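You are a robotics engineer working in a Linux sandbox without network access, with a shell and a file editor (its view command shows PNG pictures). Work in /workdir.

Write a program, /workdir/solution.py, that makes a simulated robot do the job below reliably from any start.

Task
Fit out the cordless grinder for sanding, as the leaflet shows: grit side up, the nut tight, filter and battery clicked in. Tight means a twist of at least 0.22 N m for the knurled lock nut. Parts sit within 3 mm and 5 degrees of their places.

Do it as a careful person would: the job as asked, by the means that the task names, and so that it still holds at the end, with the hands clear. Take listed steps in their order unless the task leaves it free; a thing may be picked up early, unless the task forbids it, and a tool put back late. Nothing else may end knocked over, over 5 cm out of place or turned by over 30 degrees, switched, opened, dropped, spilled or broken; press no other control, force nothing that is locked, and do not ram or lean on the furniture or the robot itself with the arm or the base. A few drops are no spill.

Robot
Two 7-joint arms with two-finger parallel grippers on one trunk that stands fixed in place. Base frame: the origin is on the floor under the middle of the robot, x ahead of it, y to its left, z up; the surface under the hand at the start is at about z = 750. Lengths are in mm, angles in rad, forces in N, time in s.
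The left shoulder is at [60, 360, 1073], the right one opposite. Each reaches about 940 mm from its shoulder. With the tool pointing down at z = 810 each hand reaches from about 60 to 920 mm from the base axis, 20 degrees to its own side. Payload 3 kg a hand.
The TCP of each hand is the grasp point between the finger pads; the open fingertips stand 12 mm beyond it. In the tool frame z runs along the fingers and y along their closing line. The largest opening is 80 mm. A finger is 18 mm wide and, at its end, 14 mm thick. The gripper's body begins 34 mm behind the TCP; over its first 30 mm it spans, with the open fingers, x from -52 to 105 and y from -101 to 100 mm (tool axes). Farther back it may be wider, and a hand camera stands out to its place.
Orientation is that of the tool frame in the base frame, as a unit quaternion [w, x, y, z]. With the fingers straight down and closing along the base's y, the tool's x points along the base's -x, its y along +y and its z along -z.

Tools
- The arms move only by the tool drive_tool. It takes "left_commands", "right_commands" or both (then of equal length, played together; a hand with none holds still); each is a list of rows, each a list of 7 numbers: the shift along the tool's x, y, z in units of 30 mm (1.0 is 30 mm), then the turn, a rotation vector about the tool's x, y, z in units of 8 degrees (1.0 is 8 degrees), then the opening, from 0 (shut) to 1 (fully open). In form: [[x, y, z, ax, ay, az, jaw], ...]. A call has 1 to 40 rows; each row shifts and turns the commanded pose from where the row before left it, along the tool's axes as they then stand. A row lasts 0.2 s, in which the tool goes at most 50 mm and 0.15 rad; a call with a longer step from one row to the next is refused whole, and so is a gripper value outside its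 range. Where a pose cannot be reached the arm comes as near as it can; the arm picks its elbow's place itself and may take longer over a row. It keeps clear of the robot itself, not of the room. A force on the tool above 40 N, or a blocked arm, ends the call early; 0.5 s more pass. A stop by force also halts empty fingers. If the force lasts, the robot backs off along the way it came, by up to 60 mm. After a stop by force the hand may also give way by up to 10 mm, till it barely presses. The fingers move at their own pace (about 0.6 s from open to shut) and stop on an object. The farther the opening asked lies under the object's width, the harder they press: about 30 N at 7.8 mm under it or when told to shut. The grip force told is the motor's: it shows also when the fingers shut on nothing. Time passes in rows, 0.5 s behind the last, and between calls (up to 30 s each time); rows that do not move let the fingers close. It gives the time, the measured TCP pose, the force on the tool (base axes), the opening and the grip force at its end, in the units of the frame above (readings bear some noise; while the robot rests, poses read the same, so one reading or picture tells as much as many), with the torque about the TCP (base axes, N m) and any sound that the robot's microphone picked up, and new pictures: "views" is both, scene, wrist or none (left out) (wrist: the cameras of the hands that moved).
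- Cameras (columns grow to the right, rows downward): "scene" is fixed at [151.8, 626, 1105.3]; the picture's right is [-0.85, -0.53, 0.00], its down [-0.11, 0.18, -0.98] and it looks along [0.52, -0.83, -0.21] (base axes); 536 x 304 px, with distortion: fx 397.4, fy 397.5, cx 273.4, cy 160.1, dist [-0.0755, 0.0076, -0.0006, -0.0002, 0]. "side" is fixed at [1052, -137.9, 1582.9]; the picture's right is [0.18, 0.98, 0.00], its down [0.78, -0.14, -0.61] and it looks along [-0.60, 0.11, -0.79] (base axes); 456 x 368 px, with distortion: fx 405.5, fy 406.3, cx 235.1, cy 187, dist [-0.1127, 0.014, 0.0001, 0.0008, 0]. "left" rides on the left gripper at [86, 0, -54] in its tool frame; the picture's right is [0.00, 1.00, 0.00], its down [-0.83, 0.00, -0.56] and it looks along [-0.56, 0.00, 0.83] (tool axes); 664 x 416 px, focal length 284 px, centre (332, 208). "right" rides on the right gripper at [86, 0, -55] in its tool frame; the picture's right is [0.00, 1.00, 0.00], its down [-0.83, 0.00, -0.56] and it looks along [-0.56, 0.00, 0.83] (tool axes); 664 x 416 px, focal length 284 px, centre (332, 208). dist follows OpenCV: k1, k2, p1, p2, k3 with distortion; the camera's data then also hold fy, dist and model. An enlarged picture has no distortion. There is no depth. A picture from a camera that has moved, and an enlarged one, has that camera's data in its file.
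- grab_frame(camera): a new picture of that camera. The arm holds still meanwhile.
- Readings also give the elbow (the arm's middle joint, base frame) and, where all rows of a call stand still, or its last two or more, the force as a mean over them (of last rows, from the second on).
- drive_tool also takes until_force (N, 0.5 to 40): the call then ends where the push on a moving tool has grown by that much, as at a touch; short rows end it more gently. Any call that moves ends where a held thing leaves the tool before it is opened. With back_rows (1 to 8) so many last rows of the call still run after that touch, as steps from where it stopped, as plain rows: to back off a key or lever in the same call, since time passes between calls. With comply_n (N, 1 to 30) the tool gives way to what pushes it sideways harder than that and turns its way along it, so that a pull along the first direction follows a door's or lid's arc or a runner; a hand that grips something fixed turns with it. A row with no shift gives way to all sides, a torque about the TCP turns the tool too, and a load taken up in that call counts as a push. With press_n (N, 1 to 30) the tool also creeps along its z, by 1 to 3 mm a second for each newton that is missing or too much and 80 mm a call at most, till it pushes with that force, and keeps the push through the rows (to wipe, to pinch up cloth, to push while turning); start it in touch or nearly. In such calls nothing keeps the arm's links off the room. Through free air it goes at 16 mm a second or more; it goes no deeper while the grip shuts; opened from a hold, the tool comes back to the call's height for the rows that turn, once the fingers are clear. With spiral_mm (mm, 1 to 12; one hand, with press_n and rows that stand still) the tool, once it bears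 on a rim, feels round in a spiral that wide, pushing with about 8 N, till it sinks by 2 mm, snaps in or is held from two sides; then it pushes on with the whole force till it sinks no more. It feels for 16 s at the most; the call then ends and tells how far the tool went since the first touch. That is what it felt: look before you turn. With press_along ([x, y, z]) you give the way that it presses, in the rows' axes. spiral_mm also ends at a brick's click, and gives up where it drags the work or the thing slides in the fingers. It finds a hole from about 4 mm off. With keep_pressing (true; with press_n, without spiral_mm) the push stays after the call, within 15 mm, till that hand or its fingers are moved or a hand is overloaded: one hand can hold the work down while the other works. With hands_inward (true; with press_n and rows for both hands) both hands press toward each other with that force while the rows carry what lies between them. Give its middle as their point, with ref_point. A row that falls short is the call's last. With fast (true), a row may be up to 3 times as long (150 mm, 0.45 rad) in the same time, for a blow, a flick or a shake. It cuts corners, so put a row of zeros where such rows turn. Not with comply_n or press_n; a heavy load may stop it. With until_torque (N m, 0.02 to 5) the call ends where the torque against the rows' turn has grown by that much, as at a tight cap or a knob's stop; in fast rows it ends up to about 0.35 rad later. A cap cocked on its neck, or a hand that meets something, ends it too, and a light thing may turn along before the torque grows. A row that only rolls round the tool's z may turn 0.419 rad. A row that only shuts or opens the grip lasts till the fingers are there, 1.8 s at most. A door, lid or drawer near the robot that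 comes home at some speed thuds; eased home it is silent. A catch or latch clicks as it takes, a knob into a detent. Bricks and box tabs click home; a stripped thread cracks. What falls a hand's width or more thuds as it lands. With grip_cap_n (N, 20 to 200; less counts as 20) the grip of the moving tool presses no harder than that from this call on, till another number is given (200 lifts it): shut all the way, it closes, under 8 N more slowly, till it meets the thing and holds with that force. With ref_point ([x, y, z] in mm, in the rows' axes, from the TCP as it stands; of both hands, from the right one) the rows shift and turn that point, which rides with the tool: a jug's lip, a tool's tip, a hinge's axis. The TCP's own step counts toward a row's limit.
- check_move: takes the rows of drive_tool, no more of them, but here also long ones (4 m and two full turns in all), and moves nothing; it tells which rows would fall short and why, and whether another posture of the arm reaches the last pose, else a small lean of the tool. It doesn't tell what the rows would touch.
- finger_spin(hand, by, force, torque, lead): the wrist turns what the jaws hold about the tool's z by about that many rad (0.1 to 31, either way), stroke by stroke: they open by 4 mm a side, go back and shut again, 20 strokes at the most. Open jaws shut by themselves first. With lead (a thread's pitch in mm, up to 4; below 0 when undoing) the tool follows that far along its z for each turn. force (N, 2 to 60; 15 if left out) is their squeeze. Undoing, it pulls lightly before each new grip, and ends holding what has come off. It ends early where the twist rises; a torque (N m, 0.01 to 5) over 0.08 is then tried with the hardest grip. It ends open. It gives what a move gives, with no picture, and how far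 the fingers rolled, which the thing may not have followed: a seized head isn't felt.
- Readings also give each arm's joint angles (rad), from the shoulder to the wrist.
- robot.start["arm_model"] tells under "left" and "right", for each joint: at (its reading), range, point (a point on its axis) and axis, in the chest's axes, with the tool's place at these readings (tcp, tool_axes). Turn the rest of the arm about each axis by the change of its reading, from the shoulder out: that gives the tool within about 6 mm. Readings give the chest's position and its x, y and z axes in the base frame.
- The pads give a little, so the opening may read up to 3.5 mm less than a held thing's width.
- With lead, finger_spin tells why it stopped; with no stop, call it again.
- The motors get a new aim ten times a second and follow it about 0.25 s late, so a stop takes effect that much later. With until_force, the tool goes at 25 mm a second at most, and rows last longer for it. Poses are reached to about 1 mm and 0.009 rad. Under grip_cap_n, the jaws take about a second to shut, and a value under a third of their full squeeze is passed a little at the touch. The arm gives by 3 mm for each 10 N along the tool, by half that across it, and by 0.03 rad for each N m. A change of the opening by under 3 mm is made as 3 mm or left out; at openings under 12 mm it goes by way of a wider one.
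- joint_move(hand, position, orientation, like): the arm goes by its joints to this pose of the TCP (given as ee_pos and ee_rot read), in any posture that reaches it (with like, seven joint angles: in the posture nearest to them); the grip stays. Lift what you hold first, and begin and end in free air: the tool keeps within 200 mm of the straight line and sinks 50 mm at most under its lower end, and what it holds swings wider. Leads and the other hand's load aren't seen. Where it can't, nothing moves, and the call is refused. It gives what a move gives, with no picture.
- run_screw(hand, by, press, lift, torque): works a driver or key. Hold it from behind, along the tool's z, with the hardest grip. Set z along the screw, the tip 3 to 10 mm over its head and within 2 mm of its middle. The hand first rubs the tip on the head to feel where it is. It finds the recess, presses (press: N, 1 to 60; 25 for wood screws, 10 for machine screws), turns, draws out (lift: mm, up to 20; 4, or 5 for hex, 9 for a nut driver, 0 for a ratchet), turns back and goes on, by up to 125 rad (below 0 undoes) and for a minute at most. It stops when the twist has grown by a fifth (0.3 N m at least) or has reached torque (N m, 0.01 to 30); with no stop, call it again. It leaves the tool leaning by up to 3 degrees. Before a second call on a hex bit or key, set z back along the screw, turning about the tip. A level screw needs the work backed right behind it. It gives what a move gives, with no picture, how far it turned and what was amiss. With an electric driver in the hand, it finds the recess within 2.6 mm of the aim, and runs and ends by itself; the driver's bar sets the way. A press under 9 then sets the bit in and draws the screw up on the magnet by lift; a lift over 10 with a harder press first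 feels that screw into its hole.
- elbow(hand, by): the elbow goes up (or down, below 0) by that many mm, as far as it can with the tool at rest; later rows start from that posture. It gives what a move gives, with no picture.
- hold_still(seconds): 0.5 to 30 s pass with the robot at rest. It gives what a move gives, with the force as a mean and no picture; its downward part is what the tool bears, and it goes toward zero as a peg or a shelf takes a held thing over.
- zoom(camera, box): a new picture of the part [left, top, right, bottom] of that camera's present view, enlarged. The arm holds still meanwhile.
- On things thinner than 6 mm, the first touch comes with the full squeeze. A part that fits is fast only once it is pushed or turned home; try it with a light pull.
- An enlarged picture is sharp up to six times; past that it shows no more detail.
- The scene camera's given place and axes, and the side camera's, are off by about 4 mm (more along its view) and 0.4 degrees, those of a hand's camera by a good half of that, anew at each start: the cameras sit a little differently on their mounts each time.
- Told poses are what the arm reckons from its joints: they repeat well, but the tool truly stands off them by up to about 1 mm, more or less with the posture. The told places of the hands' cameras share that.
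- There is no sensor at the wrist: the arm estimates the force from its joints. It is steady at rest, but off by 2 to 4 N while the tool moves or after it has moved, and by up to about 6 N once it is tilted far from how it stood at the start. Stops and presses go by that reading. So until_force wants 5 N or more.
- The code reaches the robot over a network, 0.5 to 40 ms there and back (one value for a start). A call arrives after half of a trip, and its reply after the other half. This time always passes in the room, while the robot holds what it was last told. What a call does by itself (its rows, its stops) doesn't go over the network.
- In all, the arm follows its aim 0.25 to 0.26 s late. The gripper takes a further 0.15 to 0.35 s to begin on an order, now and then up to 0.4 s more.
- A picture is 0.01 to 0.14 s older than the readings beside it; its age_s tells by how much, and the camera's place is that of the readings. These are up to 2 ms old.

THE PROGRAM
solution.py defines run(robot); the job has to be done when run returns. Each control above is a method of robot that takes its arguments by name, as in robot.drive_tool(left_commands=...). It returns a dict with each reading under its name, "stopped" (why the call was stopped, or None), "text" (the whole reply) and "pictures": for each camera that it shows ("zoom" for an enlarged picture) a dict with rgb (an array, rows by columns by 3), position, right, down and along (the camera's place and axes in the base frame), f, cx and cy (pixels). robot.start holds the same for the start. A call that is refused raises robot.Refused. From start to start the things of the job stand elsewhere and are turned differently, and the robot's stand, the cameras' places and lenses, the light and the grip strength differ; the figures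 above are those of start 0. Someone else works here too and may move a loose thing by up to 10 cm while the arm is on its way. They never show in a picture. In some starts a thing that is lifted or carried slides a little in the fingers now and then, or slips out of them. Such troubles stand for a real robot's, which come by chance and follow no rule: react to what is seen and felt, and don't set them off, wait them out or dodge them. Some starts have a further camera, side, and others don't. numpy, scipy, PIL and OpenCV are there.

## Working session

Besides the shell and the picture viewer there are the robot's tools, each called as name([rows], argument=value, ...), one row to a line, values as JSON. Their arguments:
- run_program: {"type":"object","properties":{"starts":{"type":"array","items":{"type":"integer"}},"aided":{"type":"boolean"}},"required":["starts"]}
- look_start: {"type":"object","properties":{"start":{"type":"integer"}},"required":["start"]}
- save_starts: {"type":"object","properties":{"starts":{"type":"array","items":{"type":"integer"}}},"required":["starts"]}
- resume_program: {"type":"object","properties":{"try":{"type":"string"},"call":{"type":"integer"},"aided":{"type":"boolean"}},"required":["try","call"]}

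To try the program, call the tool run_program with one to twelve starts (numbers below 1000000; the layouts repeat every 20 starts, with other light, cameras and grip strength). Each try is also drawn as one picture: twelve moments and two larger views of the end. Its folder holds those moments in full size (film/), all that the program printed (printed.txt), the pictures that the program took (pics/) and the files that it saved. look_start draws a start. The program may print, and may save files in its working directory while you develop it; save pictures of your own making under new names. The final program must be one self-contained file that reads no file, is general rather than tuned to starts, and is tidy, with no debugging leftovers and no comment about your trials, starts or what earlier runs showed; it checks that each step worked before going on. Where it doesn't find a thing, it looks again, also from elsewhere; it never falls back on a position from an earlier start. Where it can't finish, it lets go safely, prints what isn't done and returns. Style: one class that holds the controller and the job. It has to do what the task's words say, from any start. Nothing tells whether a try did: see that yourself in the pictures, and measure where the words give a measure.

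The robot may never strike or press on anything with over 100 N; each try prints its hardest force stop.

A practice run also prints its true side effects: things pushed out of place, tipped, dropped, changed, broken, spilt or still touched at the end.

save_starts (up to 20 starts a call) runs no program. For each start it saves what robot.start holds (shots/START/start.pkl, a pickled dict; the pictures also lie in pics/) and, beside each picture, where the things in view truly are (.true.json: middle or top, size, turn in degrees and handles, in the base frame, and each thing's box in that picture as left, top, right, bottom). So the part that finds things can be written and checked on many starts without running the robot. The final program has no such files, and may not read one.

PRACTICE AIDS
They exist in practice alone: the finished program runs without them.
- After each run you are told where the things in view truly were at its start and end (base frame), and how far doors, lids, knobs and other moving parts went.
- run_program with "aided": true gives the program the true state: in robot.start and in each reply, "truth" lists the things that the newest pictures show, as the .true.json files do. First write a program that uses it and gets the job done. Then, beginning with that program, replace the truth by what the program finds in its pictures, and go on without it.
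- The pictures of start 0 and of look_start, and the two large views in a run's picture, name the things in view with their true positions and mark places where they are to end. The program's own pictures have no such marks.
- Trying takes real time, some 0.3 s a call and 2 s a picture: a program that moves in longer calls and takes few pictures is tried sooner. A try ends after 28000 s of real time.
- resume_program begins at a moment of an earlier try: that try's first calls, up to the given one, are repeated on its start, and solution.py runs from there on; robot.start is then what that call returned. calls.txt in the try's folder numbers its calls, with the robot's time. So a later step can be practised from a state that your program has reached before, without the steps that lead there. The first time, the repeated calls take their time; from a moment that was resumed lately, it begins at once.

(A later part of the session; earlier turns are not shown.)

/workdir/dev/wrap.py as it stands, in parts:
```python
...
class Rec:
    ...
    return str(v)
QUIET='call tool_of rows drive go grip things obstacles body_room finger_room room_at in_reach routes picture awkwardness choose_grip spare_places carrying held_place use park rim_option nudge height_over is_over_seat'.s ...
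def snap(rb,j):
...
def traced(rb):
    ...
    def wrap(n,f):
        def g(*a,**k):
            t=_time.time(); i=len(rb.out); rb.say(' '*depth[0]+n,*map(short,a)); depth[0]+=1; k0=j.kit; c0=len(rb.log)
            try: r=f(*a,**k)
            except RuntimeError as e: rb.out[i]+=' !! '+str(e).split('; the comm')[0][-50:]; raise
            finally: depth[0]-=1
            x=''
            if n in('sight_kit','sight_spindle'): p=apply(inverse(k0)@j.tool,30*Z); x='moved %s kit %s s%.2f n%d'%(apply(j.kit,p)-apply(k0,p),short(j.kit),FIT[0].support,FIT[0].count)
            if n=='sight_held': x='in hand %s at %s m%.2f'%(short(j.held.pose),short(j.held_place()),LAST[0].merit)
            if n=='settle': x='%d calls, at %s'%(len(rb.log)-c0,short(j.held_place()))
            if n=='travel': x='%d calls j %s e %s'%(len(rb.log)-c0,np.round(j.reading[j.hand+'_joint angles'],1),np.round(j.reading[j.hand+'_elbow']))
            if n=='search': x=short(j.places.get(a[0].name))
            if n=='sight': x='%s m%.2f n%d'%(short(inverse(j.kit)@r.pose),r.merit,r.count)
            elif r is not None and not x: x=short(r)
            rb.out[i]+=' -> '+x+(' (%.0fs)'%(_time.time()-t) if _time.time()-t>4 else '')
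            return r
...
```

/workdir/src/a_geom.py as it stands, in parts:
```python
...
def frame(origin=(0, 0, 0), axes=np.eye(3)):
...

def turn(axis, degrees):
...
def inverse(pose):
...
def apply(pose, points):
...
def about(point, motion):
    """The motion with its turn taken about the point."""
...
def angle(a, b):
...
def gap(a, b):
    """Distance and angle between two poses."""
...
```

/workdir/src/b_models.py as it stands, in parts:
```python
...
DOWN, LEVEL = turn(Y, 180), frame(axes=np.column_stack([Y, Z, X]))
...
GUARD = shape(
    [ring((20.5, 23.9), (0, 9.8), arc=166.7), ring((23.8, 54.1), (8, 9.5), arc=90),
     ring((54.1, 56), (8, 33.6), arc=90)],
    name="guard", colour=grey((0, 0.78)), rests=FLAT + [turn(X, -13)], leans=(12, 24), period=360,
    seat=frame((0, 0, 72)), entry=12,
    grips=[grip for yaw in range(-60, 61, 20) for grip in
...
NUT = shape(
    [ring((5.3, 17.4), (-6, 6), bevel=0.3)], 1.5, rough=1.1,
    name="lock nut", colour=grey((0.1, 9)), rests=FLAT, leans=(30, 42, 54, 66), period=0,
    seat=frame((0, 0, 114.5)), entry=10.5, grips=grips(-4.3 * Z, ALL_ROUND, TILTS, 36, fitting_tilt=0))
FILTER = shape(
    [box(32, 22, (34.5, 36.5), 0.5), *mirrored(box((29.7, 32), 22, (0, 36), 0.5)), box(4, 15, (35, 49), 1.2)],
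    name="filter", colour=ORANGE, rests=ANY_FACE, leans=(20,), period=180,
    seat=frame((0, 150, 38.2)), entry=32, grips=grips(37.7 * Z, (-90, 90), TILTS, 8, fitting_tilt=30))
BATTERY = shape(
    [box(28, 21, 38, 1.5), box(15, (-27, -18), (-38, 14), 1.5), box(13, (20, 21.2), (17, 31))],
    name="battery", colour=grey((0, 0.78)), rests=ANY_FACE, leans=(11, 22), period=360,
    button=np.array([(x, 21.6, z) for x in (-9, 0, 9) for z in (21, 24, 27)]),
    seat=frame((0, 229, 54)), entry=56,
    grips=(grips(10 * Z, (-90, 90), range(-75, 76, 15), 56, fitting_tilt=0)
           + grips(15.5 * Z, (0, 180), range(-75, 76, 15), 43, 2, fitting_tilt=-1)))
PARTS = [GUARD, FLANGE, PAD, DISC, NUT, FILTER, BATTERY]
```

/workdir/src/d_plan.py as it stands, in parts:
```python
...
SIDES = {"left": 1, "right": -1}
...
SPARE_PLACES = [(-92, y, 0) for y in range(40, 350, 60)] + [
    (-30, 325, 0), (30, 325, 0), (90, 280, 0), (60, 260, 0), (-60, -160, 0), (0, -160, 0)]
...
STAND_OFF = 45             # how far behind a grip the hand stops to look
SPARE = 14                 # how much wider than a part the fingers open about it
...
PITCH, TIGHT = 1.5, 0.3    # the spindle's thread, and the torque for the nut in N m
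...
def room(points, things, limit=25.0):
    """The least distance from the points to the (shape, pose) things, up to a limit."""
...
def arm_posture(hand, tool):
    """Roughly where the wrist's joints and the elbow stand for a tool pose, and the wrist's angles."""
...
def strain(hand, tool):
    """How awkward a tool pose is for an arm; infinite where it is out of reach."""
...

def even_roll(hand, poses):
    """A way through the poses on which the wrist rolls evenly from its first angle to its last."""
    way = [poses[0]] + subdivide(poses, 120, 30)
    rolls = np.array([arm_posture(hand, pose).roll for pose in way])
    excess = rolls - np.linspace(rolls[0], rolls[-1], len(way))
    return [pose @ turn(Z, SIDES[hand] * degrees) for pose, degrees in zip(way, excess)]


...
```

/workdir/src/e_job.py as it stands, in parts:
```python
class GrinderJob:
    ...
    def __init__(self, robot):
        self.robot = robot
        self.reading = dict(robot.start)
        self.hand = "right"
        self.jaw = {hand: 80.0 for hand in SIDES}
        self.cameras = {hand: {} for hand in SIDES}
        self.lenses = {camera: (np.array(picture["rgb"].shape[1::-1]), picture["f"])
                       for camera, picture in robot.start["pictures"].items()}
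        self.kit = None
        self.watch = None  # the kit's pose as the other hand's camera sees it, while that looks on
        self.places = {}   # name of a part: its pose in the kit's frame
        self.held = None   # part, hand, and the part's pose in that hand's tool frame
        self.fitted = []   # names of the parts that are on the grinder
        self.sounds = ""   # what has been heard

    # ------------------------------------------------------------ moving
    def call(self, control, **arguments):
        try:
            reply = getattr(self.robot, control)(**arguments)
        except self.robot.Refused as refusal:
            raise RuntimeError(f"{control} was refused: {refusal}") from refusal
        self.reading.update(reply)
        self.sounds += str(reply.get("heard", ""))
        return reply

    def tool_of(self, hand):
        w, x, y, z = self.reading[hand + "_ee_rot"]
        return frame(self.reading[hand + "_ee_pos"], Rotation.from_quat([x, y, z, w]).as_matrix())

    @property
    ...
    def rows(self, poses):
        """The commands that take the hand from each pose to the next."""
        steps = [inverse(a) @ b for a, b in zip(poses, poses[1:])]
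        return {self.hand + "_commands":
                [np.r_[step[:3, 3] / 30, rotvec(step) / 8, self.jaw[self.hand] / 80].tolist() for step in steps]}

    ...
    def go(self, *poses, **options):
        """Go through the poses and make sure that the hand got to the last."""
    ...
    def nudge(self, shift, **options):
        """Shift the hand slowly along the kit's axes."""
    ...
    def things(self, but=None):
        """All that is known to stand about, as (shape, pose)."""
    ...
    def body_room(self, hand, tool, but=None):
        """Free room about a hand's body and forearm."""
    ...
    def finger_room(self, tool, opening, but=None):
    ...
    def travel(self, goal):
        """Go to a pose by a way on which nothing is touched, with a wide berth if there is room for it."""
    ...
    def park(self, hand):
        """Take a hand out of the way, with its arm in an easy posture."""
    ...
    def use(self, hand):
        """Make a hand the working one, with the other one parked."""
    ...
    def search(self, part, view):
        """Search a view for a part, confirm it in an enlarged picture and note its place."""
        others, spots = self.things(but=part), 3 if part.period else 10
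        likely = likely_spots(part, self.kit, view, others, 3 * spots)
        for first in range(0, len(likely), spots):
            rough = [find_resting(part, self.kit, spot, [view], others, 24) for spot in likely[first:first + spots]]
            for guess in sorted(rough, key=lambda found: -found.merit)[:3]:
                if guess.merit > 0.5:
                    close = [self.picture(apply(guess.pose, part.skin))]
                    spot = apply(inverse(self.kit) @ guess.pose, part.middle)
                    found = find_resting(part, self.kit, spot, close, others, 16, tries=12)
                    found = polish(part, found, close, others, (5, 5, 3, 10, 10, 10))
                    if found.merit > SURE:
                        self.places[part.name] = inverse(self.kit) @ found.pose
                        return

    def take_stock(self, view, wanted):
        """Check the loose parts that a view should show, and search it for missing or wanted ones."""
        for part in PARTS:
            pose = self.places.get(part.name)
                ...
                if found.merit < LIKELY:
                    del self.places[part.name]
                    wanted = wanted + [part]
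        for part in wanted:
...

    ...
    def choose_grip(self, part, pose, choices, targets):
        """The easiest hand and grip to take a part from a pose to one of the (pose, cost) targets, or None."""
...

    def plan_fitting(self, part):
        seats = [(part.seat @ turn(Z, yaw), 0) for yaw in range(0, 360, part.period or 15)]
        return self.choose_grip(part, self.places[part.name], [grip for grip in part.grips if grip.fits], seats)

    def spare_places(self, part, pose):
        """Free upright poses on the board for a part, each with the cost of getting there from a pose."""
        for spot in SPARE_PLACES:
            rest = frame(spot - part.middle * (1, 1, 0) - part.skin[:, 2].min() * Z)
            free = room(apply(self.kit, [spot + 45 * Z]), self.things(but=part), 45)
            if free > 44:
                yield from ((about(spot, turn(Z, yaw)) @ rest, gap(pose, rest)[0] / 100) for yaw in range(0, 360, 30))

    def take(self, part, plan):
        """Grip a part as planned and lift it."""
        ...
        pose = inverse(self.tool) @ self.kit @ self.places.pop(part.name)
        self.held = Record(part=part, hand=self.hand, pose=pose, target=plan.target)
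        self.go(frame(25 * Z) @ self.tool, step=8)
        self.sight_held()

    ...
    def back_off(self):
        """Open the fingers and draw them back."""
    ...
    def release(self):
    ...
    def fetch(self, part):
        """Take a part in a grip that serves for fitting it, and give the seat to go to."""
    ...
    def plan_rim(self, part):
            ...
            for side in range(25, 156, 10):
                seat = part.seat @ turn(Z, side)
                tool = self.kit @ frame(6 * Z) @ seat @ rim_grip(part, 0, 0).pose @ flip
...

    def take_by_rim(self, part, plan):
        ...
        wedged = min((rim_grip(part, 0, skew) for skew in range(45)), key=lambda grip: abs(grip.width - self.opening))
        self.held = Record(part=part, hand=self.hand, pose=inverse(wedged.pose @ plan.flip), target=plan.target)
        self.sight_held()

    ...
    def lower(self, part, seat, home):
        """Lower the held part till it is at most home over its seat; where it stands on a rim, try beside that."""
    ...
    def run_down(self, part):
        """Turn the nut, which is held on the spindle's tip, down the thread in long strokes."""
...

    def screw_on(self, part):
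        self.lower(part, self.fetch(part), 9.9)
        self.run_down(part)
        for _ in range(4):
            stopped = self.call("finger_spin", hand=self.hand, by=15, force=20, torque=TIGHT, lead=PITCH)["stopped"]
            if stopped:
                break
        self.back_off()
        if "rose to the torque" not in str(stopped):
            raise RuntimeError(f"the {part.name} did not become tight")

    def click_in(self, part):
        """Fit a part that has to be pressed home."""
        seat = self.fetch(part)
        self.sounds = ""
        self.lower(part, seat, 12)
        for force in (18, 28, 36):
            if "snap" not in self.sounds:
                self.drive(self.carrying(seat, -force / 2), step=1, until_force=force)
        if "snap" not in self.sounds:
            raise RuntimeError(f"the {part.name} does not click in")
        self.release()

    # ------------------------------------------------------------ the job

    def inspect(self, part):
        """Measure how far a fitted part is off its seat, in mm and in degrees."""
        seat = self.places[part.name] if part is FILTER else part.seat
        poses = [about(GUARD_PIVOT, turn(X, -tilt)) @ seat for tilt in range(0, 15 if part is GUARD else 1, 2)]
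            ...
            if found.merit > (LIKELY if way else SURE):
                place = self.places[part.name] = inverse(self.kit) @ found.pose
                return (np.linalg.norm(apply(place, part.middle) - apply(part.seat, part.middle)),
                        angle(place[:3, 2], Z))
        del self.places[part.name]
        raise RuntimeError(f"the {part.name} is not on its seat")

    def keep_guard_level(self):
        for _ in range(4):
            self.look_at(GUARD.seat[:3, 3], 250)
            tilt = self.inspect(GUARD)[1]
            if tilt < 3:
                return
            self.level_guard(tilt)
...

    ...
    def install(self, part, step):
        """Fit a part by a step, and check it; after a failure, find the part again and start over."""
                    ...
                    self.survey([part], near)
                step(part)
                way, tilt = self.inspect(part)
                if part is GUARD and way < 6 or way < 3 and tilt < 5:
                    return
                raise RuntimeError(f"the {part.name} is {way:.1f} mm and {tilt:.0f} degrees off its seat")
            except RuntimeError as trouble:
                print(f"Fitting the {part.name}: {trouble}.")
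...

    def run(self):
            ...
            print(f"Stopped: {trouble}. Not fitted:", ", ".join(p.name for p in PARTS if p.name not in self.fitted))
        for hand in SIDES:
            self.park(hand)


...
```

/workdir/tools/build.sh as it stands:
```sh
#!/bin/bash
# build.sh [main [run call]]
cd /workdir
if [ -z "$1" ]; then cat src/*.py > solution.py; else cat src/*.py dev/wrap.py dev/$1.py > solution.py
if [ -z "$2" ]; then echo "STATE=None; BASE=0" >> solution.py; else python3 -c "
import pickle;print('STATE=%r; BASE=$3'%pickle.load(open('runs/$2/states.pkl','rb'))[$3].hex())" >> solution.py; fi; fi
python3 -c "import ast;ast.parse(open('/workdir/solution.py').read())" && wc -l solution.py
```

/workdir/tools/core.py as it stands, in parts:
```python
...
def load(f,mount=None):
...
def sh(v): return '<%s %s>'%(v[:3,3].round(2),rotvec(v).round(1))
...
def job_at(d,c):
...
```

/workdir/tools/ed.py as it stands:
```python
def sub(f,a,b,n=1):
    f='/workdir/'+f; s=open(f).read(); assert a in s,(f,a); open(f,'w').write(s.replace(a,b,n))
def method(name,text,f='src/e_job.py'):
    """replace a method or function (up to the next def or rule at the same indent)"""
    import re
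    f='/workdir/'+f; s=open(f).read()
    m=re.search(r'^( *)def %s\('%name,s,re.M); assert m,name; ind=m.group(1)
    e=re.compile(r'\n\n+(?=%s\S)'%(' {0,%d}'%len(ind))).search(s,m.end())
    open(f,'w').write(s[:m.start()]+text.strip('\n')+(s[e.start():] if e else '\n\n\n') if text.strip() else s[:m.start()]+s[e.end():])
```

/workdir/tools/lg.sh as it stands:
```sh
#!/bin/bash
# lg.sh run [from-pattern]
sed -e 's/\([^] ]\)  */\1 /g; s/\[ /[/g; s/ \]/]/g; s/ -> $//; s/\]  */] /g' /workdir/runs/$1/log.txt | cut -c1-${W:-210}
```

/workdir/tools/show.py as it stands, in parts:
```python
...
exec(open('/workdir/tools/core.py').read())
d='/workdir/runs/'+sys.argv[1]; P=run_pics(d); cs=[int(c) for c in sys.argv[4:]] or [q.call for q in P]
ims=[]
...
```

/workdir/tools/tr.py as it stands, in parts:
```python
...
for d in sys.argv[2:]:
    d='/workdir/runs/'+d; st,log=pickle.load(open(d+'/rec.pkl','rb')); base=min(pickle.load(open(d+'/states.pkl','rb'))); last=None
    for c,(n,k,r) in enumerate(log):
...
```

```bash
cd /workdir && cat > /tmp/a.py <<'E'
exec(open('/workdir/tools/core.py').read())
S=pickle.load(open('runs/029_start2/states.pkl','rb')); print(min(S),max(S))
j=job_at('runs/029_start2',468)
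print({k:sh(v) for k,v in j.places.items()}, j.hand, sh(j.tool), sh(j.tool_of(j.other)), j.held)
part=BATTERY
for g in part.grips:
    if g.fits:
        for h in SIDES:
            for nm,p,but in (('pick',j.places.get('battery'),None),('seat',part.seat,part)):
                if p is None: continue
                t=j.kit@p@g.pose
                print(h,nm,sh(t),strain(h,t),[(round(j.body_room(h,t@frame(-s*Z),but),1),round(j.finger_room(frame(6*Z)@t@frame(-s*Z),g.width+SPARE,part),1)) for s in (0,22,45)], round(arm_posture(h,t).roll))
E
python3 /tmp/a.py; W=260 tools/lg.sh 029_start2 | awk -F'[][]' '$2>=392 && $2<=408'
```

```text
348 725
{'guard': '<[ 0.58  1.36 71.65] [-0.4 -0.1 -0.3]>', 'flange': '<[-0.15  0.13 88.24] [ 0.  -0.4  0. ]>', 'backing pad': '<[ 0.36  1.26 92.16] [-1.4 -0.6  0. ]>', 'fibre disc': '<[ -0.47   0.49 107.79] [-0.4  0.1 -0. ]>', 'lock nut': '<[  0.42  -1.36 113.73] [-1.  -0.1 -0.1]>', 'filter': '<[  0.26 150.74  38.21] [ 0.  -0.1 -0.1]>', 'battery': '<[ 32.19 322.55  38.04] [  -0.3    0.2 -150.3]>'} left <[617.4 318.8 863.2] [ 69.7 120.6 -27.6]> <[ 398.8 -549.3 1150.9] [  0.2 179.9  -0.4]> None
left pick <[635.69 290.16 829.11] [156.1 -89.6  -0.5]> inf [(np.float64(18.3), 25.0), (25.0, 25.0), (25.0, 25.0)] 127
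left seat <[604.44 196.31 845.06] [-126.6 -127.9    0. ]> 0.3631818626513277 [(25.0, np.float64(16.6)), (25.0, 25.0), (25.0, 25.0)] -73
right pick <[635.69 290.16 829.11] [156.1 -89.6  -0.5]> inf [(np.float64(18.3), 25.0), (25.0, 25.0), (25.0, 25.0)] -72
right seat <[604.44 196.31 845.06] [-126.6 -127.9    0. ]> inf [(25.0, np.float64(16.6)), (25.0, 25.0), (25.0, 25.0)] 135
left pick <[635.69 290.16 829.11] [ -89.4 -155.9    0. ]> 0.2631515980896515 [(np.float64(18.3), 25.0), (25.0, 25.0), (25.0, 25.0)] -53
left seat <[604.44 196.31 845.06] [ 128.  -126.6   -0. ]> inf [(25.0, np.float64(16.6)), (25.0, 25.0), (25.0, 25.0)] 107
right pick <[635.69 290.16 829.11] [ -89.4 -155.9    0. ]> inf [(np.float64(18.3), 25.0), (25.0, 25.0), (25.0, 25.0)] 108
right seat <[604.44 196.31 845.06] [ 128.  -126.6   -0. ]> 3.298596697320626 [(25.0, np.float64(16.6)), (25.0, 25.0), (25.0, 25.0)] -45
[392] sight_kit view -> moved [-0.28 0.47 0.97] kit <[605.2 -32.1 769.4] [0. -0.2 0.1]> s0.77 n485
[393] line_up <[0. 150. 38.2] [0. 0. 0.]> 36
[394] sight_held -> in hand <[-0.9 0.3 49.9] [-126.9 127.5 -0.3]> at <[0.2 149.4 73.6] [-0.2 0.1 -0.]> m0.96
[395] sight_kit view -> moved [0.13 -0.41 -0.57] kit <[605.1 -32.6 768.9] [-0. -0. 0.1]> s0.88 n408
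[398] * right {'until_force': 7} [0.1 149.7 90.4] F [2.9 1.2 0.] o 7.0 stopped in row 18 (right hand): TOUCH
[398] sight_held -> in hand <[-1.3 0.1 50.2] [-127.2 127.1 -1.]> at <[0.1 150.7 40.2] [0.2 0.3 -0.2]> m0.97
[400] * right {'until_force': 18} [0.7 150.1 88.9] F [-2.6 -1.4 15.1] o 7.0 
[401] * right {'until_force': 28} [0.3 150.2 87.7] F [-7.7 -4.9 36.7] o 7.0 {'heard': 'snap'} 
[401] release !! the right hand fell short by 23 mm and 1 degrees
[401] back_off !! the right hand fell short by 23 mm and 1 degrees
[402] * right [0.3 150.2 87.8] F [2.6 -0.3 -0.4] o 21.1 
[403] recover
[403] back_off
[404] * right [-0.9 147.8 109.7] F [1.8 -1.4 -2.] o 34.9 
[405] survey [filter] [-0.87 147.84 109.67] -> (9s)
[405] look_at [-0.87 147.84 0.] -> view (8s)
[405] travel <[400. -550. 1150.] [0. 180. 0.]> -> 2 calls j [-0.2 -0.6 -0.2 2.4 -0.1 1.3 -0.4] e [-41. -356. 1384.]
[407] travel <[581. 115.3 1007.7] [-0. -161. -0.]> -> 2 calls j [0.3 0.3 0.1 1.8 0.1 1.4 0.4] e [226. 300. 1348.]
```

```bash
cd /workdir && cat > tools/txt.py <<'E'
# txt.py run calls... : reply texts
import pickle,sys
d='/workdir/runs/'+sys.argv[1]; st,log=pickle.load(open(d+'/rec.pkl','rb')); base=min(pickle.load(open(d+'/states.pkl','rb')))
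for c in map(int,sys.argv[2:]):
    n,k,r=log[c-1-base]; print(c,n,{a:(len(b) if 'commands' in a else b) for a,b in k.items()}); print((r if isinstance(r,str) else r['text'])[:900].split('chest')[0].replace('\n',' | '))
E
python3 tools/txt.py 029_start2 402 403 405
```

```text
402 drive_tool {'right_commands': 3}
clock: 674.3 | left_ee_pos: [399.6, 389.3, 1150.4] | left_ee_rot: [0.001, -0.001, 1.0, 0.001] | left_force: [-0.8, 0.0, -0.2] | left_mean force: [-0.86, 0.06, -0.3] | left_torque: [-0.03, 0.01, 0.04] | left_opening: 0.0 | left_grasp_force: 31.3 | left_joint angles: [0.079, -0.705, -0.129, 2.508, -0.087, 1.333, 0.002] | left_elbow: [-80.9, 382.0, 1367.0] | right_ee_pos: [605.1, 117.7, 856.6] | right_ee_rot: [-0.002, 0.708, -0.706, 0.006] | right_force: [2.6, -0.3, -0.4] | right_mean force: [2.3, -0.03, -0.06] | right_torque: [0.02, 0.28, 0.06] | right_opening: 21.1 | right_grasp_force: 0.0 | right_joint angles: [0.518, 0.813, 0.264, 1.438, -0.255, 0.918, -0.714] | right_elbow: [295.8, -200.0, 1231.8] | right joints allow a turn about the tool's z of: [3.142, -3.142] | 
403 drive_tool {'right_commands': 4}
clock: 675.7 | left_ee_pos: [399.7, 389.3, 1150.3] | left_ee_rot: [0.001, -0.001, 1.0, 0.001] | left_force: [-0.9, 0.3, -0.1] | left_torque: [-0.11, 0.0, -0.01] | left_opening: 0.0 | left_grasp_force: 31.7 | left_joint angles: [0.079, -0.705, -0.129, 2.508, -0.087, 1.333, 0.002] | left_elbow: [-80.9, 382.0, 1367.0] | right_ee_pos: [603.9, 115.3, 878.5] | right_ee_rot: [0.004, 0.708, -0.706, 0.006] | right_force: [1.5, -1.3, -2.2] | right_torque: [0.09, 0.01, -0.05] | right_opening: 21.1 | right_grasp_force: 0.0 | right_joint angles: [0.513, 0.778, 0.271, 1.44, -0.248, 0.963, -0.721] | right_elbow: [292.1, -203.7, 1241.9] | right joints allow a turn about the tool's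 z of: [3.142, -3.142] | 
405 drive_tool {'right_commands': 4}
clock: 678.3 | left_ee_pos: [399.7, 389.3, 1150.3] | left_ee_rot: [0.001, -0.001, 1.0, 0.001] | left_force: [-0.9, 0.4, 0.0] | left_torque: [-0.04, 0.02, -0.01] | left_opening: 0.0 | left_grasp_force: 31.9 | left_joint angles: [0.079, -0.705, -0.129, 2.508, -0.087, 1.333, 0.002] | left_elbow: [-80.9, 382.0, 1367.0] | right_ee_pos: [603.7, 116.3, 923.5] | right_ee_rot: [0.004, 0.708, -0.706, 0.006] | right_force: [0.2, -1.8, -0.6] | right_torque: [0.28, -0.04, 0.02] | right_opening: 34.9 | right_grasp_force: 0.0 | right_joint angles: [0.506, 0.719, 0.284, 1.421, -0.23, 1.042, -0.73] | right_elbow: [283.0, -210.1, 1259.1] | right joints allow a turn about the tool's z of: [3.142, -3.142] | 
```

```bash
cd /workdir && W=250 tools/lg.sh 027_start0 | grep -n -E "left the tool|thud| take|release|!!" | head -40
```

```text
1:[0] run !! no free way for the left hand
10:[11] take_stock view [battery,guard,flange,filter] -> (35s)
21:[29] take_stock view [battery,guard,flange,filter] -> (11s)
30:[34] take guard {hand=left grip={pose=<[-0. 55. 26.3] [0. 180. 0.]> width=4 cost=0.00 fits=True} target=<[0. 0. 72.] [0. 0. 0.]>} -> (13s)
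51:[62] release -> (4s)
62:[71] slide_on flange !! stopped in row 2 (right hand): the held thing left the tool; the commanded pose is now the measured one
63:[71] fetch flange !! stopped in row 2 (right hand): the held thing left the tool; the commanded pose is now the measured one
65:[71] move_aside flange !! stopped in row 2 (right hand): the held thing left the tool; the commanded pose is now the measured one
66:[71] take flange {hand=right grip={pose=<[0.3 -0.1 10.9] [-175. 23. 23.]> width=30 cost=1.50 fits=False} target=<[-92. 160. 4.5] [0. 0. 180.]>} -> (16s)
74:[80] set_down <[-92. 160. 4.5] [0. 0. 180.]> !! stopped in row 2 (right hand): the held thing left the tool; the commanded pose is now the measured one
75:[80] travel <[514.7 -20.1 806.2] [21.9 164.5 -3.1]> !! stopped in row 2 (right hand): the held thing left the tool; the commanded pose is now the measured one
76:[82] * right [-148.8 158.9 69.5] F [2.9 -0.4 -2.9] o 17.2 stopped in row 2 (right hand): the held thing left the tool
78:[82] sight_held !! the flange is not to be seen in the fingers
86:[89] take_stock view [flange]
88:[90] slide_on flange !! stopped in row 3 (right hand): the held thing left the tool; the commanded pose is now the measured one
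91:[90] take flange {hand=right grip={pose=<[-0. -0. 9.] [-68.9 166.3 0.]> width=30 cost=0.00 fits=True} target=<[0. 0. 88.5] [0. 0. -15.]>} -> (9s)
99:[99] lower flange <[0. 0. 88.5] [0. 0. -15.]> 2 !! stopped in row 3 (right hand): the held thing left the tool; the commanded pose is now the measured one
100:[99] travel <[606.5 -179. 916.9] [-46.5 172.6 -0.4]> !! stopped in row 3 (right hand): the held thing left the tool; the commanded pose is now the measured one
101:[102] * right [-147.5 135.8 150.3] F [3.1 0.7 0.7] o 0.0 {'heard': 'thud'} stopped in row 3 (right hand): the held thing left the tool
103:[102] sight_held !! the flange is not to be seen in the fingers
111:[109] take_stock view [flange]
116:[110] take flange {hand=right grip={pose=<[-0. -0. 9.] [-46.6 173.9 0.]> width=30 cost=0.00 fits=True} target=<[0. 0. 88.5] [0. 0. 0.]>} -> (9s)
135:[134] release
139:[137] install backing pad <function traced.<locals>.wrap.<locals>.g at 0x7fe2933e9440> !! the backing pad could not be fitted
140:[137] lay_on backing pad !! stopped in row 13 (left hand): the held thing left the tool; the commanded pose is now the measured one
142:[137] take_by_rim backing pad {left <[699.3 35.8 831.6] [-33.3 150.6 -70.1]> <[0. 0. 93.] [0. 0. 25.]>} -> (36s)
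157:[155] travel <[501.4 -226.9 914.6] [-89.9 57.4 -45.2]> !! stopped in row 13 (left hand): the held thing left the tool; the commanded pose is now the measured one
164:[166] * left [-229.3 -3.5 176.7] F [1.9 -1.1 0.1] o 0.0 {'heard': 'thud'} stopped in row 13 (left hand): the held thing left the tool
167:[167] lay_on backing pad !! the backing pad is not to be seen in the fingers
177:[183] sight_held !! the backing pad is not to be seen in the fingers
198:[218] inspect backing pad !! no free way for the left hand
199:[219] look_at [0. 0. 93.] 250 !! no free way for the left hand
200:[219] travel <[400. 380. 1150.] [0. 180. 0.]> !! no free way for the left hand
201:[219] recover !! the left hand fell short by 8 mm and 1 degrees
202:[219] back_off !! the left hand fell short by 8 mm and 1 degrees
206:[222] recover !! stopped in row 1 (left hand): the force on the tool passed its limit at 40 N (the readings are from after the stop); the commanded pose is now the measured one
207:[222] back_off !! stopped in row 1 (left hand): the force on the tool passed its limit at 40 N (the readings are from after the stop); the commanded pose is now the measured one
211:[225] travel <[400. 380. 1150.] [0. 180. 0.]> !! no free way for the left hand
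```

```bash
cd /workdir && for r in 027_start0 027_start2 029_start2; do tail -1 runs/$r/log.txt; done; python3 - <<'E'
import pickle,collections
for r in ('027_start2','029_start2'):
    st,log=pickle.load(open(f'runs/{r}/rec.pkl','rb')); print(collections.Counter(n for n,k,r in log), [r['clock'] for n,k,r in log if 'clock' in r][-1])
E
W=200 tools/lg.sh 029_start2 | awk -F'[][]' '$2>=440 && $2<=500' | grep -E "sight_held|\*|take " | head -40
```

```text
[229] real 376 s, in calls 294
[419] real 1652 s, in calls 1554
[725] real 545 s, in calls 516
Counter({'drive_tool': 257, 'zoom': 84, 'check_move': 41, 'grab_frame': 34, 'finger_spin': 3}) 700.6
Counter({'drive_tool': 214, 'zoom': 67, 'check_move': 48, 'grab_frame': 48}) 995.0
[443] * left [-0.8 -1. 234.2] F [-0.7 0.3 0.3] o 80.0 
[445] take battery {hand=left grip={pose=<[-0. -2.5 24.9] [-100.8 100.8 41.8]> width=56 cost=4.50 fits=False} target=<[31.4 322.5 38.] [-0. -0. -150.]>} -> (12s)
[454] * left [89.5 414.2 52.1] F [-0.9 -1.7 1.3] o 70.1 
[455] * left {'until_force': 9} [64.5 422.3 18.] F [-1.6 -0.9 -0.7] o 70.1 
[456] * left [64.6 421.8 17.7] F [-1.3 -1.2 -0.8] o 56.0 
[457] sight_held -> in hand <[16. -0.4 19.7] [101.2 -101.5 -41.8]> at <[42.4 434.5 37.] [-57.6 82.4 -104.6]> m0.97
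[462] sight_held -> in hand <[15.4 -0.2 19.9] [101.2 -101.9 -41.5]> at <[31.6 322.7 62.7] [0.3 -0.6 -149.6]> m0.94
[466] * left {'until_force': 7} [30.9 325. 63.] F [1.7 -0.6 -2.7] o 56.0 
[467] * left [30.1 324.4 62.] F [1.2 0.1 -1.4] o 70.1 
[468] take battery {hand=left grip={pose=<[-0. -0. 22.3] [-127.3 127.3 0.]> width=56 cost=0.00 fits=True} target=<[31.4 322.5 38.] [-0. -0. -150.]>} -> (13s)
[470] * left [14.5 351.4 105.5] F [-1.4 -1.2 -1.8] o 80.0 
[474] * left [32.7 323.8 105.4] F [-1.6 1.3 -2.2] o 70.1 
[475] * left {'until_force': 9} [30.9 322.7 60.1] F [0.9 -1. 1.8] o 70.1 
[476] * left [31.2 323. 60.1] F [0.1 -1.1 1.9] o 56.0 
[477] sight_held -> in hand <[0.7 -0.3 22.2] [127.5 -126.5 -0.4]> at <[30.5 323.5 61.9] [-0.2 1.1 -150.8]> m0.90
[480] sight_held -> in hand <[0.8 -0.2 22.3] [126.6 -127.6 -0.6]> at <[31.4 323.1 63.4] [-0.5 0.1 -149.4]> m0.89
[484] * left {'until_force': 7} [32. 322.2 60.6] F [0.1 -1.2 -0.7] o 56.0 
[485] * left [31.4 321.2 59.3] F [-0.7 -1.6 0.8] o 70.1 
[486] take battery {hand=left grip={pose=<[-0. -0. 22.3] [-127.3 127.3 0.]> width=56 cost=0.00 fits=True} target=<[31.4 322.5 38.] [-0. -0. -150.]>} -> (12s)
[488] * left [31.8 322.7 105.9] F [-0.9 -0.3 -1.4] o 80.0 
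[491] * left [32. 322.7 106.2] F [-0.8 -0.4 -1.3] o 70.1 
[492] * left {'until_force': 9} [32.4 321.8 59.7] F [0.1 2. -2.] o 70.1 
[493] * left [32.6 322.1 59.6] F [1.1 1.6 -2.2] o 56.0 
[494] sight_held -> in hand <[0.6 -0.3 21.6] [126.5 -127.7 -1.]> at <[32.2 322.1 62.5] [-0.5 1. -149.9]> m0.89
[497] sight_held -> in hand <[-0.1 -0.3 21.8] [127.5 -126.8 -0.5]> at <[31.4 322.2 63.4] [0.5 0. -151.1]> m0.94
```

View /workdir/start0/pics/000_side.png

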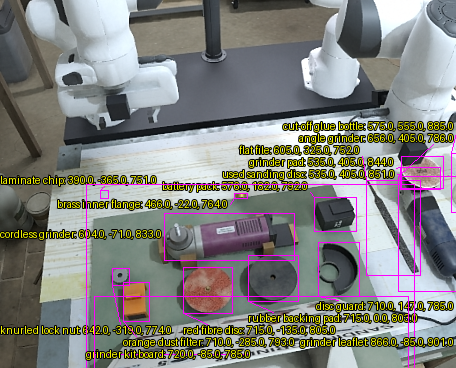

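```bash
cd /workdir && cat > /tmp/e.py <<'E'
exec(open('/workdir/tools/ed.py').read())
J='src/e_job.py'
sub(J,'''        self.sounds += str(reply.get("heard", ""))
        return reply
''','''        self.sounds += str(reply.get("heard", ""))
        if self.held and ("left the tool" in str(reply.get("stopped"))
                          or self.reading[self.held.hand + "_opening"] < self.held.width / 3):
            part, self.held = self.held.part, None
            raise RuntimeError(f"the {part.name} slipped out of the fingers")
        return reply
''')
sub(J,'''        self.sounds = ""   # what has been heard
''','''        self.fast = []     # names of those that have clicked in or are tight
        self.sounds = ""   # what has been heard
''')
sub(J,'''pose=pose, target=plan.target)
        self.go(frame(25 * Z) @ self.tool, step=8)''','''pose=pose, width=self.opening, target=plan.target)
        self.go(frame(25 * Z) @ self.tool, step=5, until_force=15)''')
sub(J,'''        del self.places[part.name]
        wedged''','''        if self.opening < part.thickness / 5:
            raise RuntimeError(f"the fingers did not get hold of the {part.name}")
        del self.places[part.name]
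        wedged''')
sub(J,'''pose=inverse(wedged.pose @ plan.flip), target=plan.target)''','''pose=inverse(wedged.pose @ plan.flip), width=self.opening,
                           target=plan.target)''')
method('plan_fitting','''
    def plan_fitting(self, part):
        return self.choose_grip(part, self.places[part.name], [grip for grip in part.grips if grip.fits], seats_of(part))

    def is_handy(self, part, pose):
        """Whether a wrist can turn a part from this pose to its seat in one grip."""
        return any(strain(hand, self.kit @ pose @ grip.pose) + strain(hand, self.kit @ seat @ grip.pose) < 4
                   for hand in SIDES for grip in part.grips if grip.fits for seat, _ in seats_of(part))
''')
sub('src/d_plan.py','''def even_roll(''','''def seats_of(part):
    """The poses in which a part sits rightly on the grinder, as targets that cost nothing."""
    return [(part.seat @ turn(Z, yaw), 0) for yaw in range(0, 360, part.period or 15)]


def even_roll(''')
method('spare_places','''
    def spare_places(self, part, pose):
        """Free upright poses on the board for a part, each with the cost of getting there from a pose and on."""
        for spot in SPARE_PLACES:
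            rest = frame(spot - part.middle * (1, 1, 0) - part.skin[:, 2].min() * Z)
            if room(apply(self.kit, [spot + 45 * Z]), self.things(but=part), 45) > 44:
                for place in (about(spot, turn(Z, yaw)) @ rest for yaw in range(0, 360, 30)):
                    yield place, gap(pose, place)[0] / 100 + (0 if self.is_handy(part, place) else 20)
''')
method('screw_on','''
    def screw_on(self, part):
        """Put the nut on the spindle, unless it is there already, and make it tight."""
        if np.linalg.norm(self.places[part.name][:2, 3]) > 3:
            self.lower(part, self.fetch(part), 9.9)
            self.run_down(part)
        else:
            self.use("right")
            self.jaw[self.hand] = 48
            tool = self.kit @ frame(self.places[part.name][:3, 3] + 8 * Z) @ DOWN
            self.travel(tool @ frame(-STAND_OFF * Z))
            self.go(tool, step=5, until_force=9)
        for _ in range(6):
            stopped = self.call("finger_spin", hand=self.hand, by=15, force=20, torque=TIGHT, lead=PITCH)["stopped"]
            if stopped:
                break
        if "rose to the torque" not in str(stopped):
            raise RuntimeError(f"the {part.name} did not become tight")
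        self.fast.append(part.name)
        self.back_off()
''')
method('click_in','''
    def click_in(self, part):
        """Fit a part that has to be pressed home."""
        seat = self.fetch(part)
        self.sounds = ""
        self.lower(part, seat, 12)
        for force in (14, 22, 28, 34):
            if "snap" not in self.sounds:
                self.nudge(-24 * Z, until_force=force)
        if "snap" not in self.sounds:
            raise RuntimeError(f"the {part.name} does not click in")
        self.fast.append(part.name)
        self.release()
''')
sub(J,'''        """Measure how far a fitted part is off its seat, in mm and in degrees."""''','''        """Measure a part that should be on its seat."""''')
sub(J,'''                place = self.places[part.name] = inverse(self.kit) @ found.pose
                return (np.linalg.norm(apply(place, part.middle) - apply(part.seat, part.middle)),
                        angle(place[:3, 2], Z))
''','''                self.places[part.name] = inverse(self.kit) @ found.pose
                return
''')
sub(J,'''    def keep_guard_level(self):''','''    def is_fitted(self, part):
        place = self.places.get(part.name)
        if place is None or part in (NUT, FILTER, BATTERY) and part.name not in self.fast:
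            return False
        way = np.linalg.norm(apply(place, part.middle) - apply(part.seat, part.middle))
        return way < 6 if part is GUARD else way < 3 and angle(place[:3, 2], Z) < 5

    def keep_guard_level(self):''')
sub(J,'''part in (NUT, FILTER, BATTERY) and part.name not in self.fast''','''part.name in FASTENED and part.name not in self.fast''')
sub('src/b_models.py','''FILTER, BATTERY]
''','''FILTER, BATTERY]
FASTENED = [NUT.name, FILTER.name, BATTERY.name]
''')
sub(J,'''            tilt = self.inspect(GUARD)[1]
''','''            self.inspect(GUARD)
            tilt = angle(self.places[GUARD.name][:3, 2], Z)
''')
sub(J,'''                step(part)
                way, tilt = self.inspect(part)
                if part is GUARD and way < 6 or way < 3 and tilt < 5:
                    return
                raise RuntimeError(f"the {part.name} is {way:.1f} mm and {tilt:.0f} degrees off its seat")
''','''                if not self.is_fitted(part):
                    step(part)
                self.inspect(part)
                if self.is_fitted(part):
                    return
                raise RuntimeError("it does not sit rightly")
''')
sub('dev/wrap.py',"height_over is_over_seat","height_over is_handy")
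sub('dev/wrap.py',"if n=='search':","if n in('search','inspect'):")
E
python3 /tmp/e.py && tools/build.sh m_g 029_start2 382; W=200 tools/lg.sh 029_start2 | grep -E "^\[[0-9]+\] (install|keep)"
```

```text
1616 solution.py
[348] keep_guard_level -> (105s)
[378] install filter -> (119s)
[440] keep_guard_level -> (5s)
[445] install battery !! the battery could not be fitted
```

```bash
cd /workdir && cat > /tmp/e.py <<'E'
exec(open('/workdir/tools/ed.py').read())
J='src/e_job.py'
sub(J,"seat = self.places[part.name] if part is FILTER else part.seat","seat = part.seat")
E
python3 /tmp/e.py; cat > dev/m_g.py <<'E'
def main(rb):
    j=traced(rb)
    for p in (FILTER,BATTERY): j.install(p,j.click_in); j.fitted.append(p.name)
    j.keep_guard_level()
E
tools/build.sh m_g 029_start2 378
```

```text
1617 solution.py
```

resume_program(try="029_start2", call=378, aided=true)

```text
start 2: the program ran to its end; ended at 783 s after 97 calls; force stops 0; side effects: none; picture: runs/030_start2/film.png
truly, at the start (base frame, mm): disc guard middle [710.0, 297.0, 785.0], turned -90.0 degrees; brass inner flange middle [521.0, -192.0, 772.0], turned 108.0 degrees; rubber backing pad middle [715.0, 150.0, 803.0], turned -90.0 degrees; red fibre disc middle [715.0, 15.0, 805.0], turned -90.0 degrees; knurled lock nut middle [630.0, -136.0, 774.0], turned 57.0 degrees; orange dust filter middle [710.0, -135.0, 793.0], turned -90.0 degrees; battery pack middle [647.0, 402.0, 784.0], turned 90.0 degrees; used sanding disc middle [535.0, 555.0, 851.0], turned -90.0 degrees; grinder pad middle [535.0, 555.0, 844.0], turned to 0.0 degrees (shut 0.0, open 360.0); flat file middle [605.0, 475.0, 752.0], turned 3.0 degrees; glue spreader middle [575.0, 705.0, 1021.0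], turned -65.0 degrees; cordless grinder middle [604.0, 79.0, 833.0], turned -90.0 degrees; angle grinder middle [656.0, 555.0, 786.0], turned -180.0 degrees
truly, at the end (base frame, mm): disc guard middle [605.0, -14.0, 857.0], turned -90.0 degrees; brass inner flange middle [606.0, -32.0, 856.0], turned 166.0 degrees; rubber backing pad middle [605.0, -31.0, 868.0], turned -134.0 degrees; red fibre disc middle [606.0, -32.0, 876.0], turned -51.0 degrees; knurled lock nut middle [605.0, -32.0, 882.0], turned 50.0 degrees; orange dust filter middle [605.0, 118.0, 831.0], turned -90.0 degrees; battery pack middle [605.0, 193.0, 822.0], turned -90.0 degrees; cordless grinder middle [604.0, 77.0, 832.0], turned -90.0 degrees; grinder kit board middle [720.0, 63.0, 785.0], turned -90.0 degrees; grinder leaflet middle [866.0, 63.0, 901.0], turned -90.0 degrees; laminate chip middle [720.0, -250.0, 751.0], turned 50.0 degrees; laminate chip middle [390.0, -215.0, 751.0], turned -30.0 degrees
truly, parts that move: grinder pad turns from 0 (shut) to 360 (open) degrees: 0 at the start, 0 to 0 on the way, 0 at the end
Fitting the battery: the battery slipped out of the fingers.
```

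```bash
cd /workdir && W=200 tools/lg.sh 030_start2 | grep -E "sight_held|\*|take |inspect|!!|search" | head -60
```

```text
[378] take filter {hand=right grip={pose=<[-0. -0. 50.] [-127.3 127.3 0.]> width=8 cost=0.00 fits=True} target=<[0. 150. 38.2] [0. 0. 0.]>} -> (13s)
[380] * right [105.4 -104.2 94.3] F [0.8 0.8 1.3] o 80.0 
[383] * right [105.2 -104.1 93.3] F [0.9 0.3 0.9] o 21.8 
[384] * right {'until_force': 9} [105.3 -106. 49.7] F [3.2 -2.6 1.1] o 21.8 
[385] * right [105.3 -106. 49.7] F [3.7 -2.4 0.6] o 7.0 
[386] * right {'until_force': 15} [104.7 -106.2 74.5] F [3.5 0.1 -1.9] o 7.0 
[386] sight_held -> in hand <[-1.1 -0. 50.5] [127.1 -127.4 0.]> at <[104.8 -104.7 24.] [0.4 -0. -0.2]> m0.96
[391] sight_held -> in hand <[-1. 0.4 50.8] [127.2 -127.3 0.2]> at <[-1.4 149.9 87.5] [0.1 0.3 -0.2]> m0.95
[394] sight_held -> in hand <[-1. 0.2 50.2] [127.3 -127.2 0.]> at <[0.6 150.1 75.] [-0.2 -0.1 0.1]> m0.95
[398] * right {'until_force': 7} [0. 149.4 91.4] F [4.4 0.9 0.6] o 7.0 stopped in row 18 (right hand): TOUCH
[398] sight_held -> in hand <[-1.2 0.4 50.5] [-127.3 127.1 -0.3]> at <[-0.5 150.7 40.9] [0.4 0.1 -0.3]> m0.97
[400] * right {'until_force': 14} [0.5 150.2 89.6] F [3.8 0.2 0.5] o 7.0 stopped in row 18 (right hand): TOUCH
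[401] * right {'until_force': 22} [0.3 149.9 88.4] F [3.1 -0.3 1.1] o 7.0 {'heard': 'snap'} stopped in row 21 (right hand): TOUCH
[402] * right [-0.3 148.9 88.6] F [4.3 0.5 0.4] o 21.1 
[403] inspect filter -> <[0.2 151. 38.2] [0.3 -0.3 -0.]>
[404] click_in battery !! the battery slipped out of the fingers
[404] fetch battery !! the battery slipped out of the fingers
[404] move_aside battery !! the battery slipped out of the fingers
[404] take battery {hand=left grip={pose=<[-0. -2.5 24.9] [-100.8 100.8 41.8]> width=56 cost=4.50 fits=False} target=<[30. 322.1 38.] [0. 0. 180.]>} -> (15s)
[409] * left [91.5 410.8 52.7] F [0. 1.8 2.8] o 79.7 
[412] * left [90.1 412.1 51.4] F [0.6 1. 1.2] o 69.4 
[413] * left {'until_force': 9} [62.3 423.4 17.5] F [-1.6 -1.4 0.9] o 69.4 
[414] * left [62.1 423. 17.3] F [-1.4 -1.4 0.9] o 56.0 
[415] * left {'until_force': 15} [62.2 422.8 41.8] F [-2.1 -0.5 -2.] o 56.0 
[415] sight_held -> in hand <[16.2 -0.2 18.7] [101.3 -101.7 -41.3]> at <[41.2 435. 36.8] [-57.1 80.9 -105.3]> m0.95
[416] set_down <[30. 322.1 38.] [0. 0. 180.]> !! the battery slipped out of the fingers
[416] travel <[635.7 289.6 855.7] [101.7 101. -40.7]> !! the battery slipped out of the fingers
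[420] * left [30.1 323.7 88.8] F [-0.6 -1.2 0.5] o 14.1 
[424] * left [7.4 324.4 239.1] F [-0.8 -0.9 -1.8] o 80.0 
[425] search battery view -> <[31.9 357.6 37.4] [-0.7 1.1 -156.3]> (9s)
[426] take battery {hand=left grip={pose=<[-0. -0. 22.3] [-127.3 127.3 0.]> width=56 cost=0.00 fits=True} target=<[32.9 325. 38.] [-0. -0. -90.]>} -> (15s)
[431] * left [32.8 357.2 103.9] F [-0.2 0.5 -0.4] o 69.8 
[432] * left {'until_force': 9} [32. 355.6 60.2] F [-0.5 0.5 -0.5] o 69.8 
[433] * left [32.1 355.7 60.2] F [-0.4 1.1 1.] o 56.3 
[434] * left {'until_force': 15} [31.9 356.2 85.] F [0.6 0.1 -4.9] o 56.3 
[434] sight_held -> in hand <[0.8 0.2 22.3] [-127.6 126.9 -0.5]> at <[31.4 357.4 62.7] [-0.3 1.3 -156.1]> m0.87
[437] sight_held -> in hand <[0.4 -0.1 22.5] [-127.5 126.5 -1.6]> at <[33.7 324.1 62.4] [1. -0.1 -90.7]> m0.92
[441] * left {'until_force': 7} [33.9 325.6 61.4] F [-1.7 -1.2 3.1] o 56.0 
[442] * left [33.7 325.8 61.5] F [0.2 -1.2 -0.3] o 70.1 
[443] take battery {hand=left grip={pose=<[-0. 0. 22.3] [127.3 127.3 -0.]> width=56 cost=0.00 fits=True} target=<[0. 229. 54.] [0. 0. 0.]>} -> (17s)
[445] * left [33.5 325.9 105.7] F [-0.7 0.4 -1.] o 80.0 
[450] * left [33.9 326.5 104.6] F [-1.1 0.3 -0.6] o 70.1 
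[451] * left {'until_force': 9} [32.6 325.4 59.9] F [-0.3 0.2 -1.5] o 70.1 
[452] * left [32.6 325.7 59.9] F [0.6 0. -1.6] o 56.0 
[453] * left {'until_force': 15} [32.1 325.4 84.4] F [-0.2 0.7 -5.4] o 56.0 
[453] sight_held -> in hand <[-0.2 0. 22.3] [-127.4 -126.9 0.4]> at <[31.9 325.3 62.1] [0. -0.5 -89.6]> m1.00
[456] sight_held -> in hand <[-0.3 -0.3 22.] [-127.1 -126.9 0.1]> at <[0.2 229.1 128.5] [0.1 0.2 -0.6]> m0.97
[459] sight_held -> in hand <[-0.5 -0.2 22.1] [-127.1 -126.9 0.2]> at <[-0.4 229.3 113.4] [-0. 0.4 0.4]> m0.98
[463] * left {'until_force': 7} [0.5 229.1 77.3] F [-0.4 -1.8 -1.4] o 56.0 stopped in row 31 (left hand): TOUCH
[463] sight_held -> in hand <[-0.3 -0.3 22.2] [-127.1 -126.9 0.3]> at <[0.2 228.7 55.2] [0.3 0. -0.1]> m0.98
[465] * left {'until_force': 14} [0.5 229.1 77.3] F [-0.7 -1.3 -0.4] o 56.0 stopped in row 11 (left hand): TOUCH
[466] * left {'until_force': 22} [0.5 229. 77.3] F [-1.3 -1.2 0.4] o 56.0 stopped in row 17 (left hand): TOUCH
[467] * left {'until_force': 28} [0.2 229.2 76.2] F [-2.8 0.1 -0.2] o 56.0 {'heard': 'snap'} stopped in row 21 (left hand): TOUCH
[468] * left [0.9 228.6 76.1] F [0.3 -1.1 0.8] o 70.1 
[469] inspect battery -> <[0.3 228.9 53.3] [0.6 0.1 -0.1]>
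[473] * left [-0.7 0.2 233.2] F [-1.6 -1.2 0.4] o 80.0 
[474] inspect guard -> <[0.9 1. 71.3] [-1.6 -0.6 -0.5]>
```

View /workdir/runs/030_start2/film.png

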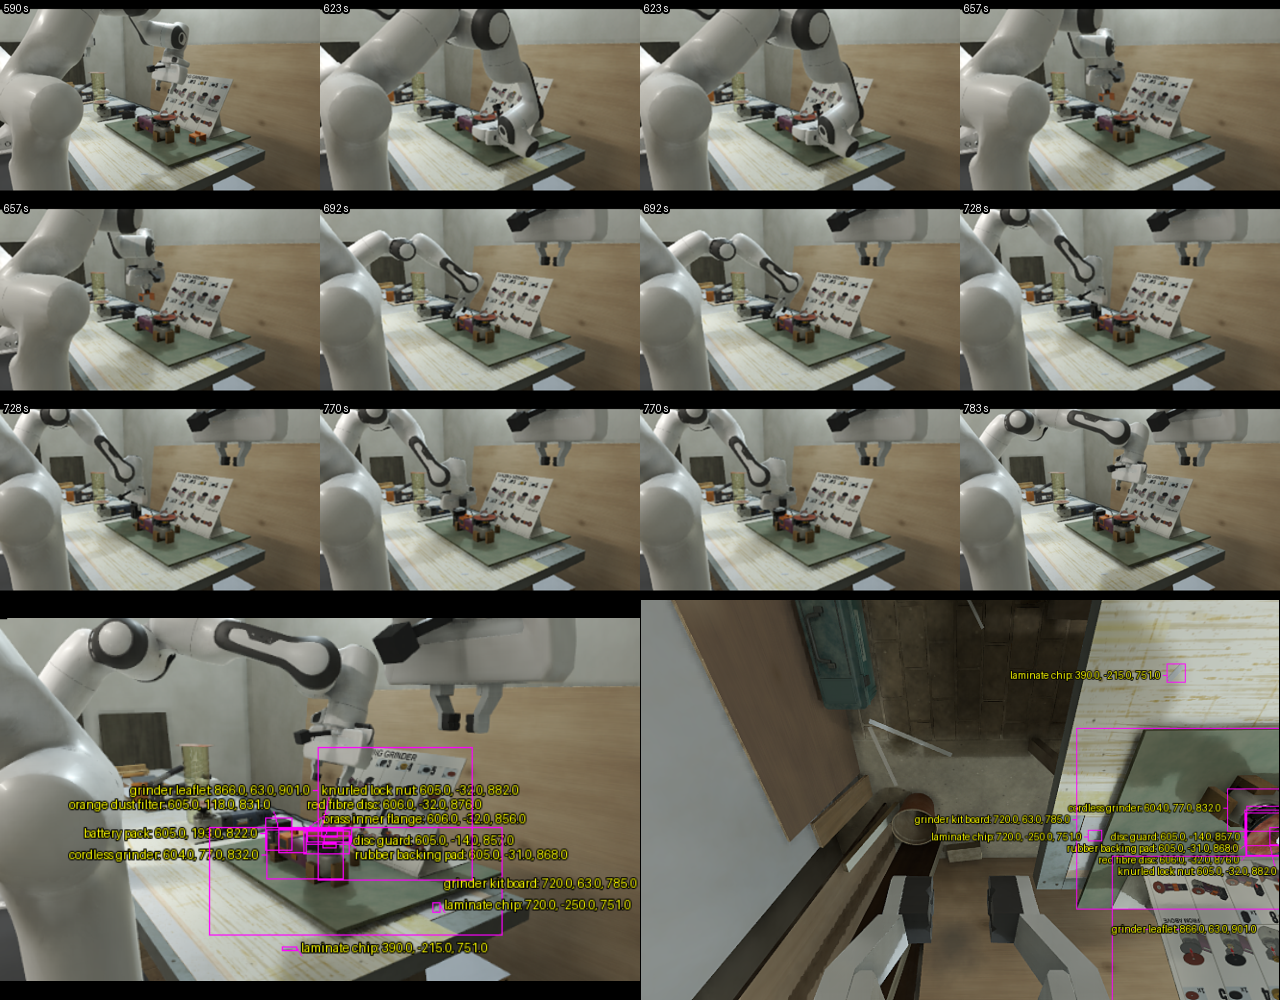

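```bash
cd /workdir && cat > /tmp/e.py <<'E'
exec(open('/workdir/tools/ed.py').read())
J='src/e_job.py'
sub(J,'''        for hand in SIDES:
            self.park(hand)
''','''        for hand in self.hand, self.other:
            try:
                self.park(hand)
            except RuntimeError as trouble:
                print(f"The {hand} hand is not parked: {trouble}.")
''')
sub(J,'''                if not self.is_fitted(part):
''','''                if part.by_rim and self.places.get(part.name, frame(30 * Z))[2, 3] < 20:
                    break
                if not self.is_fitted(part):
''')
E
python3 /tmp/e.py; tools/build.sh m_all
```

```text
1620 solution.py
```

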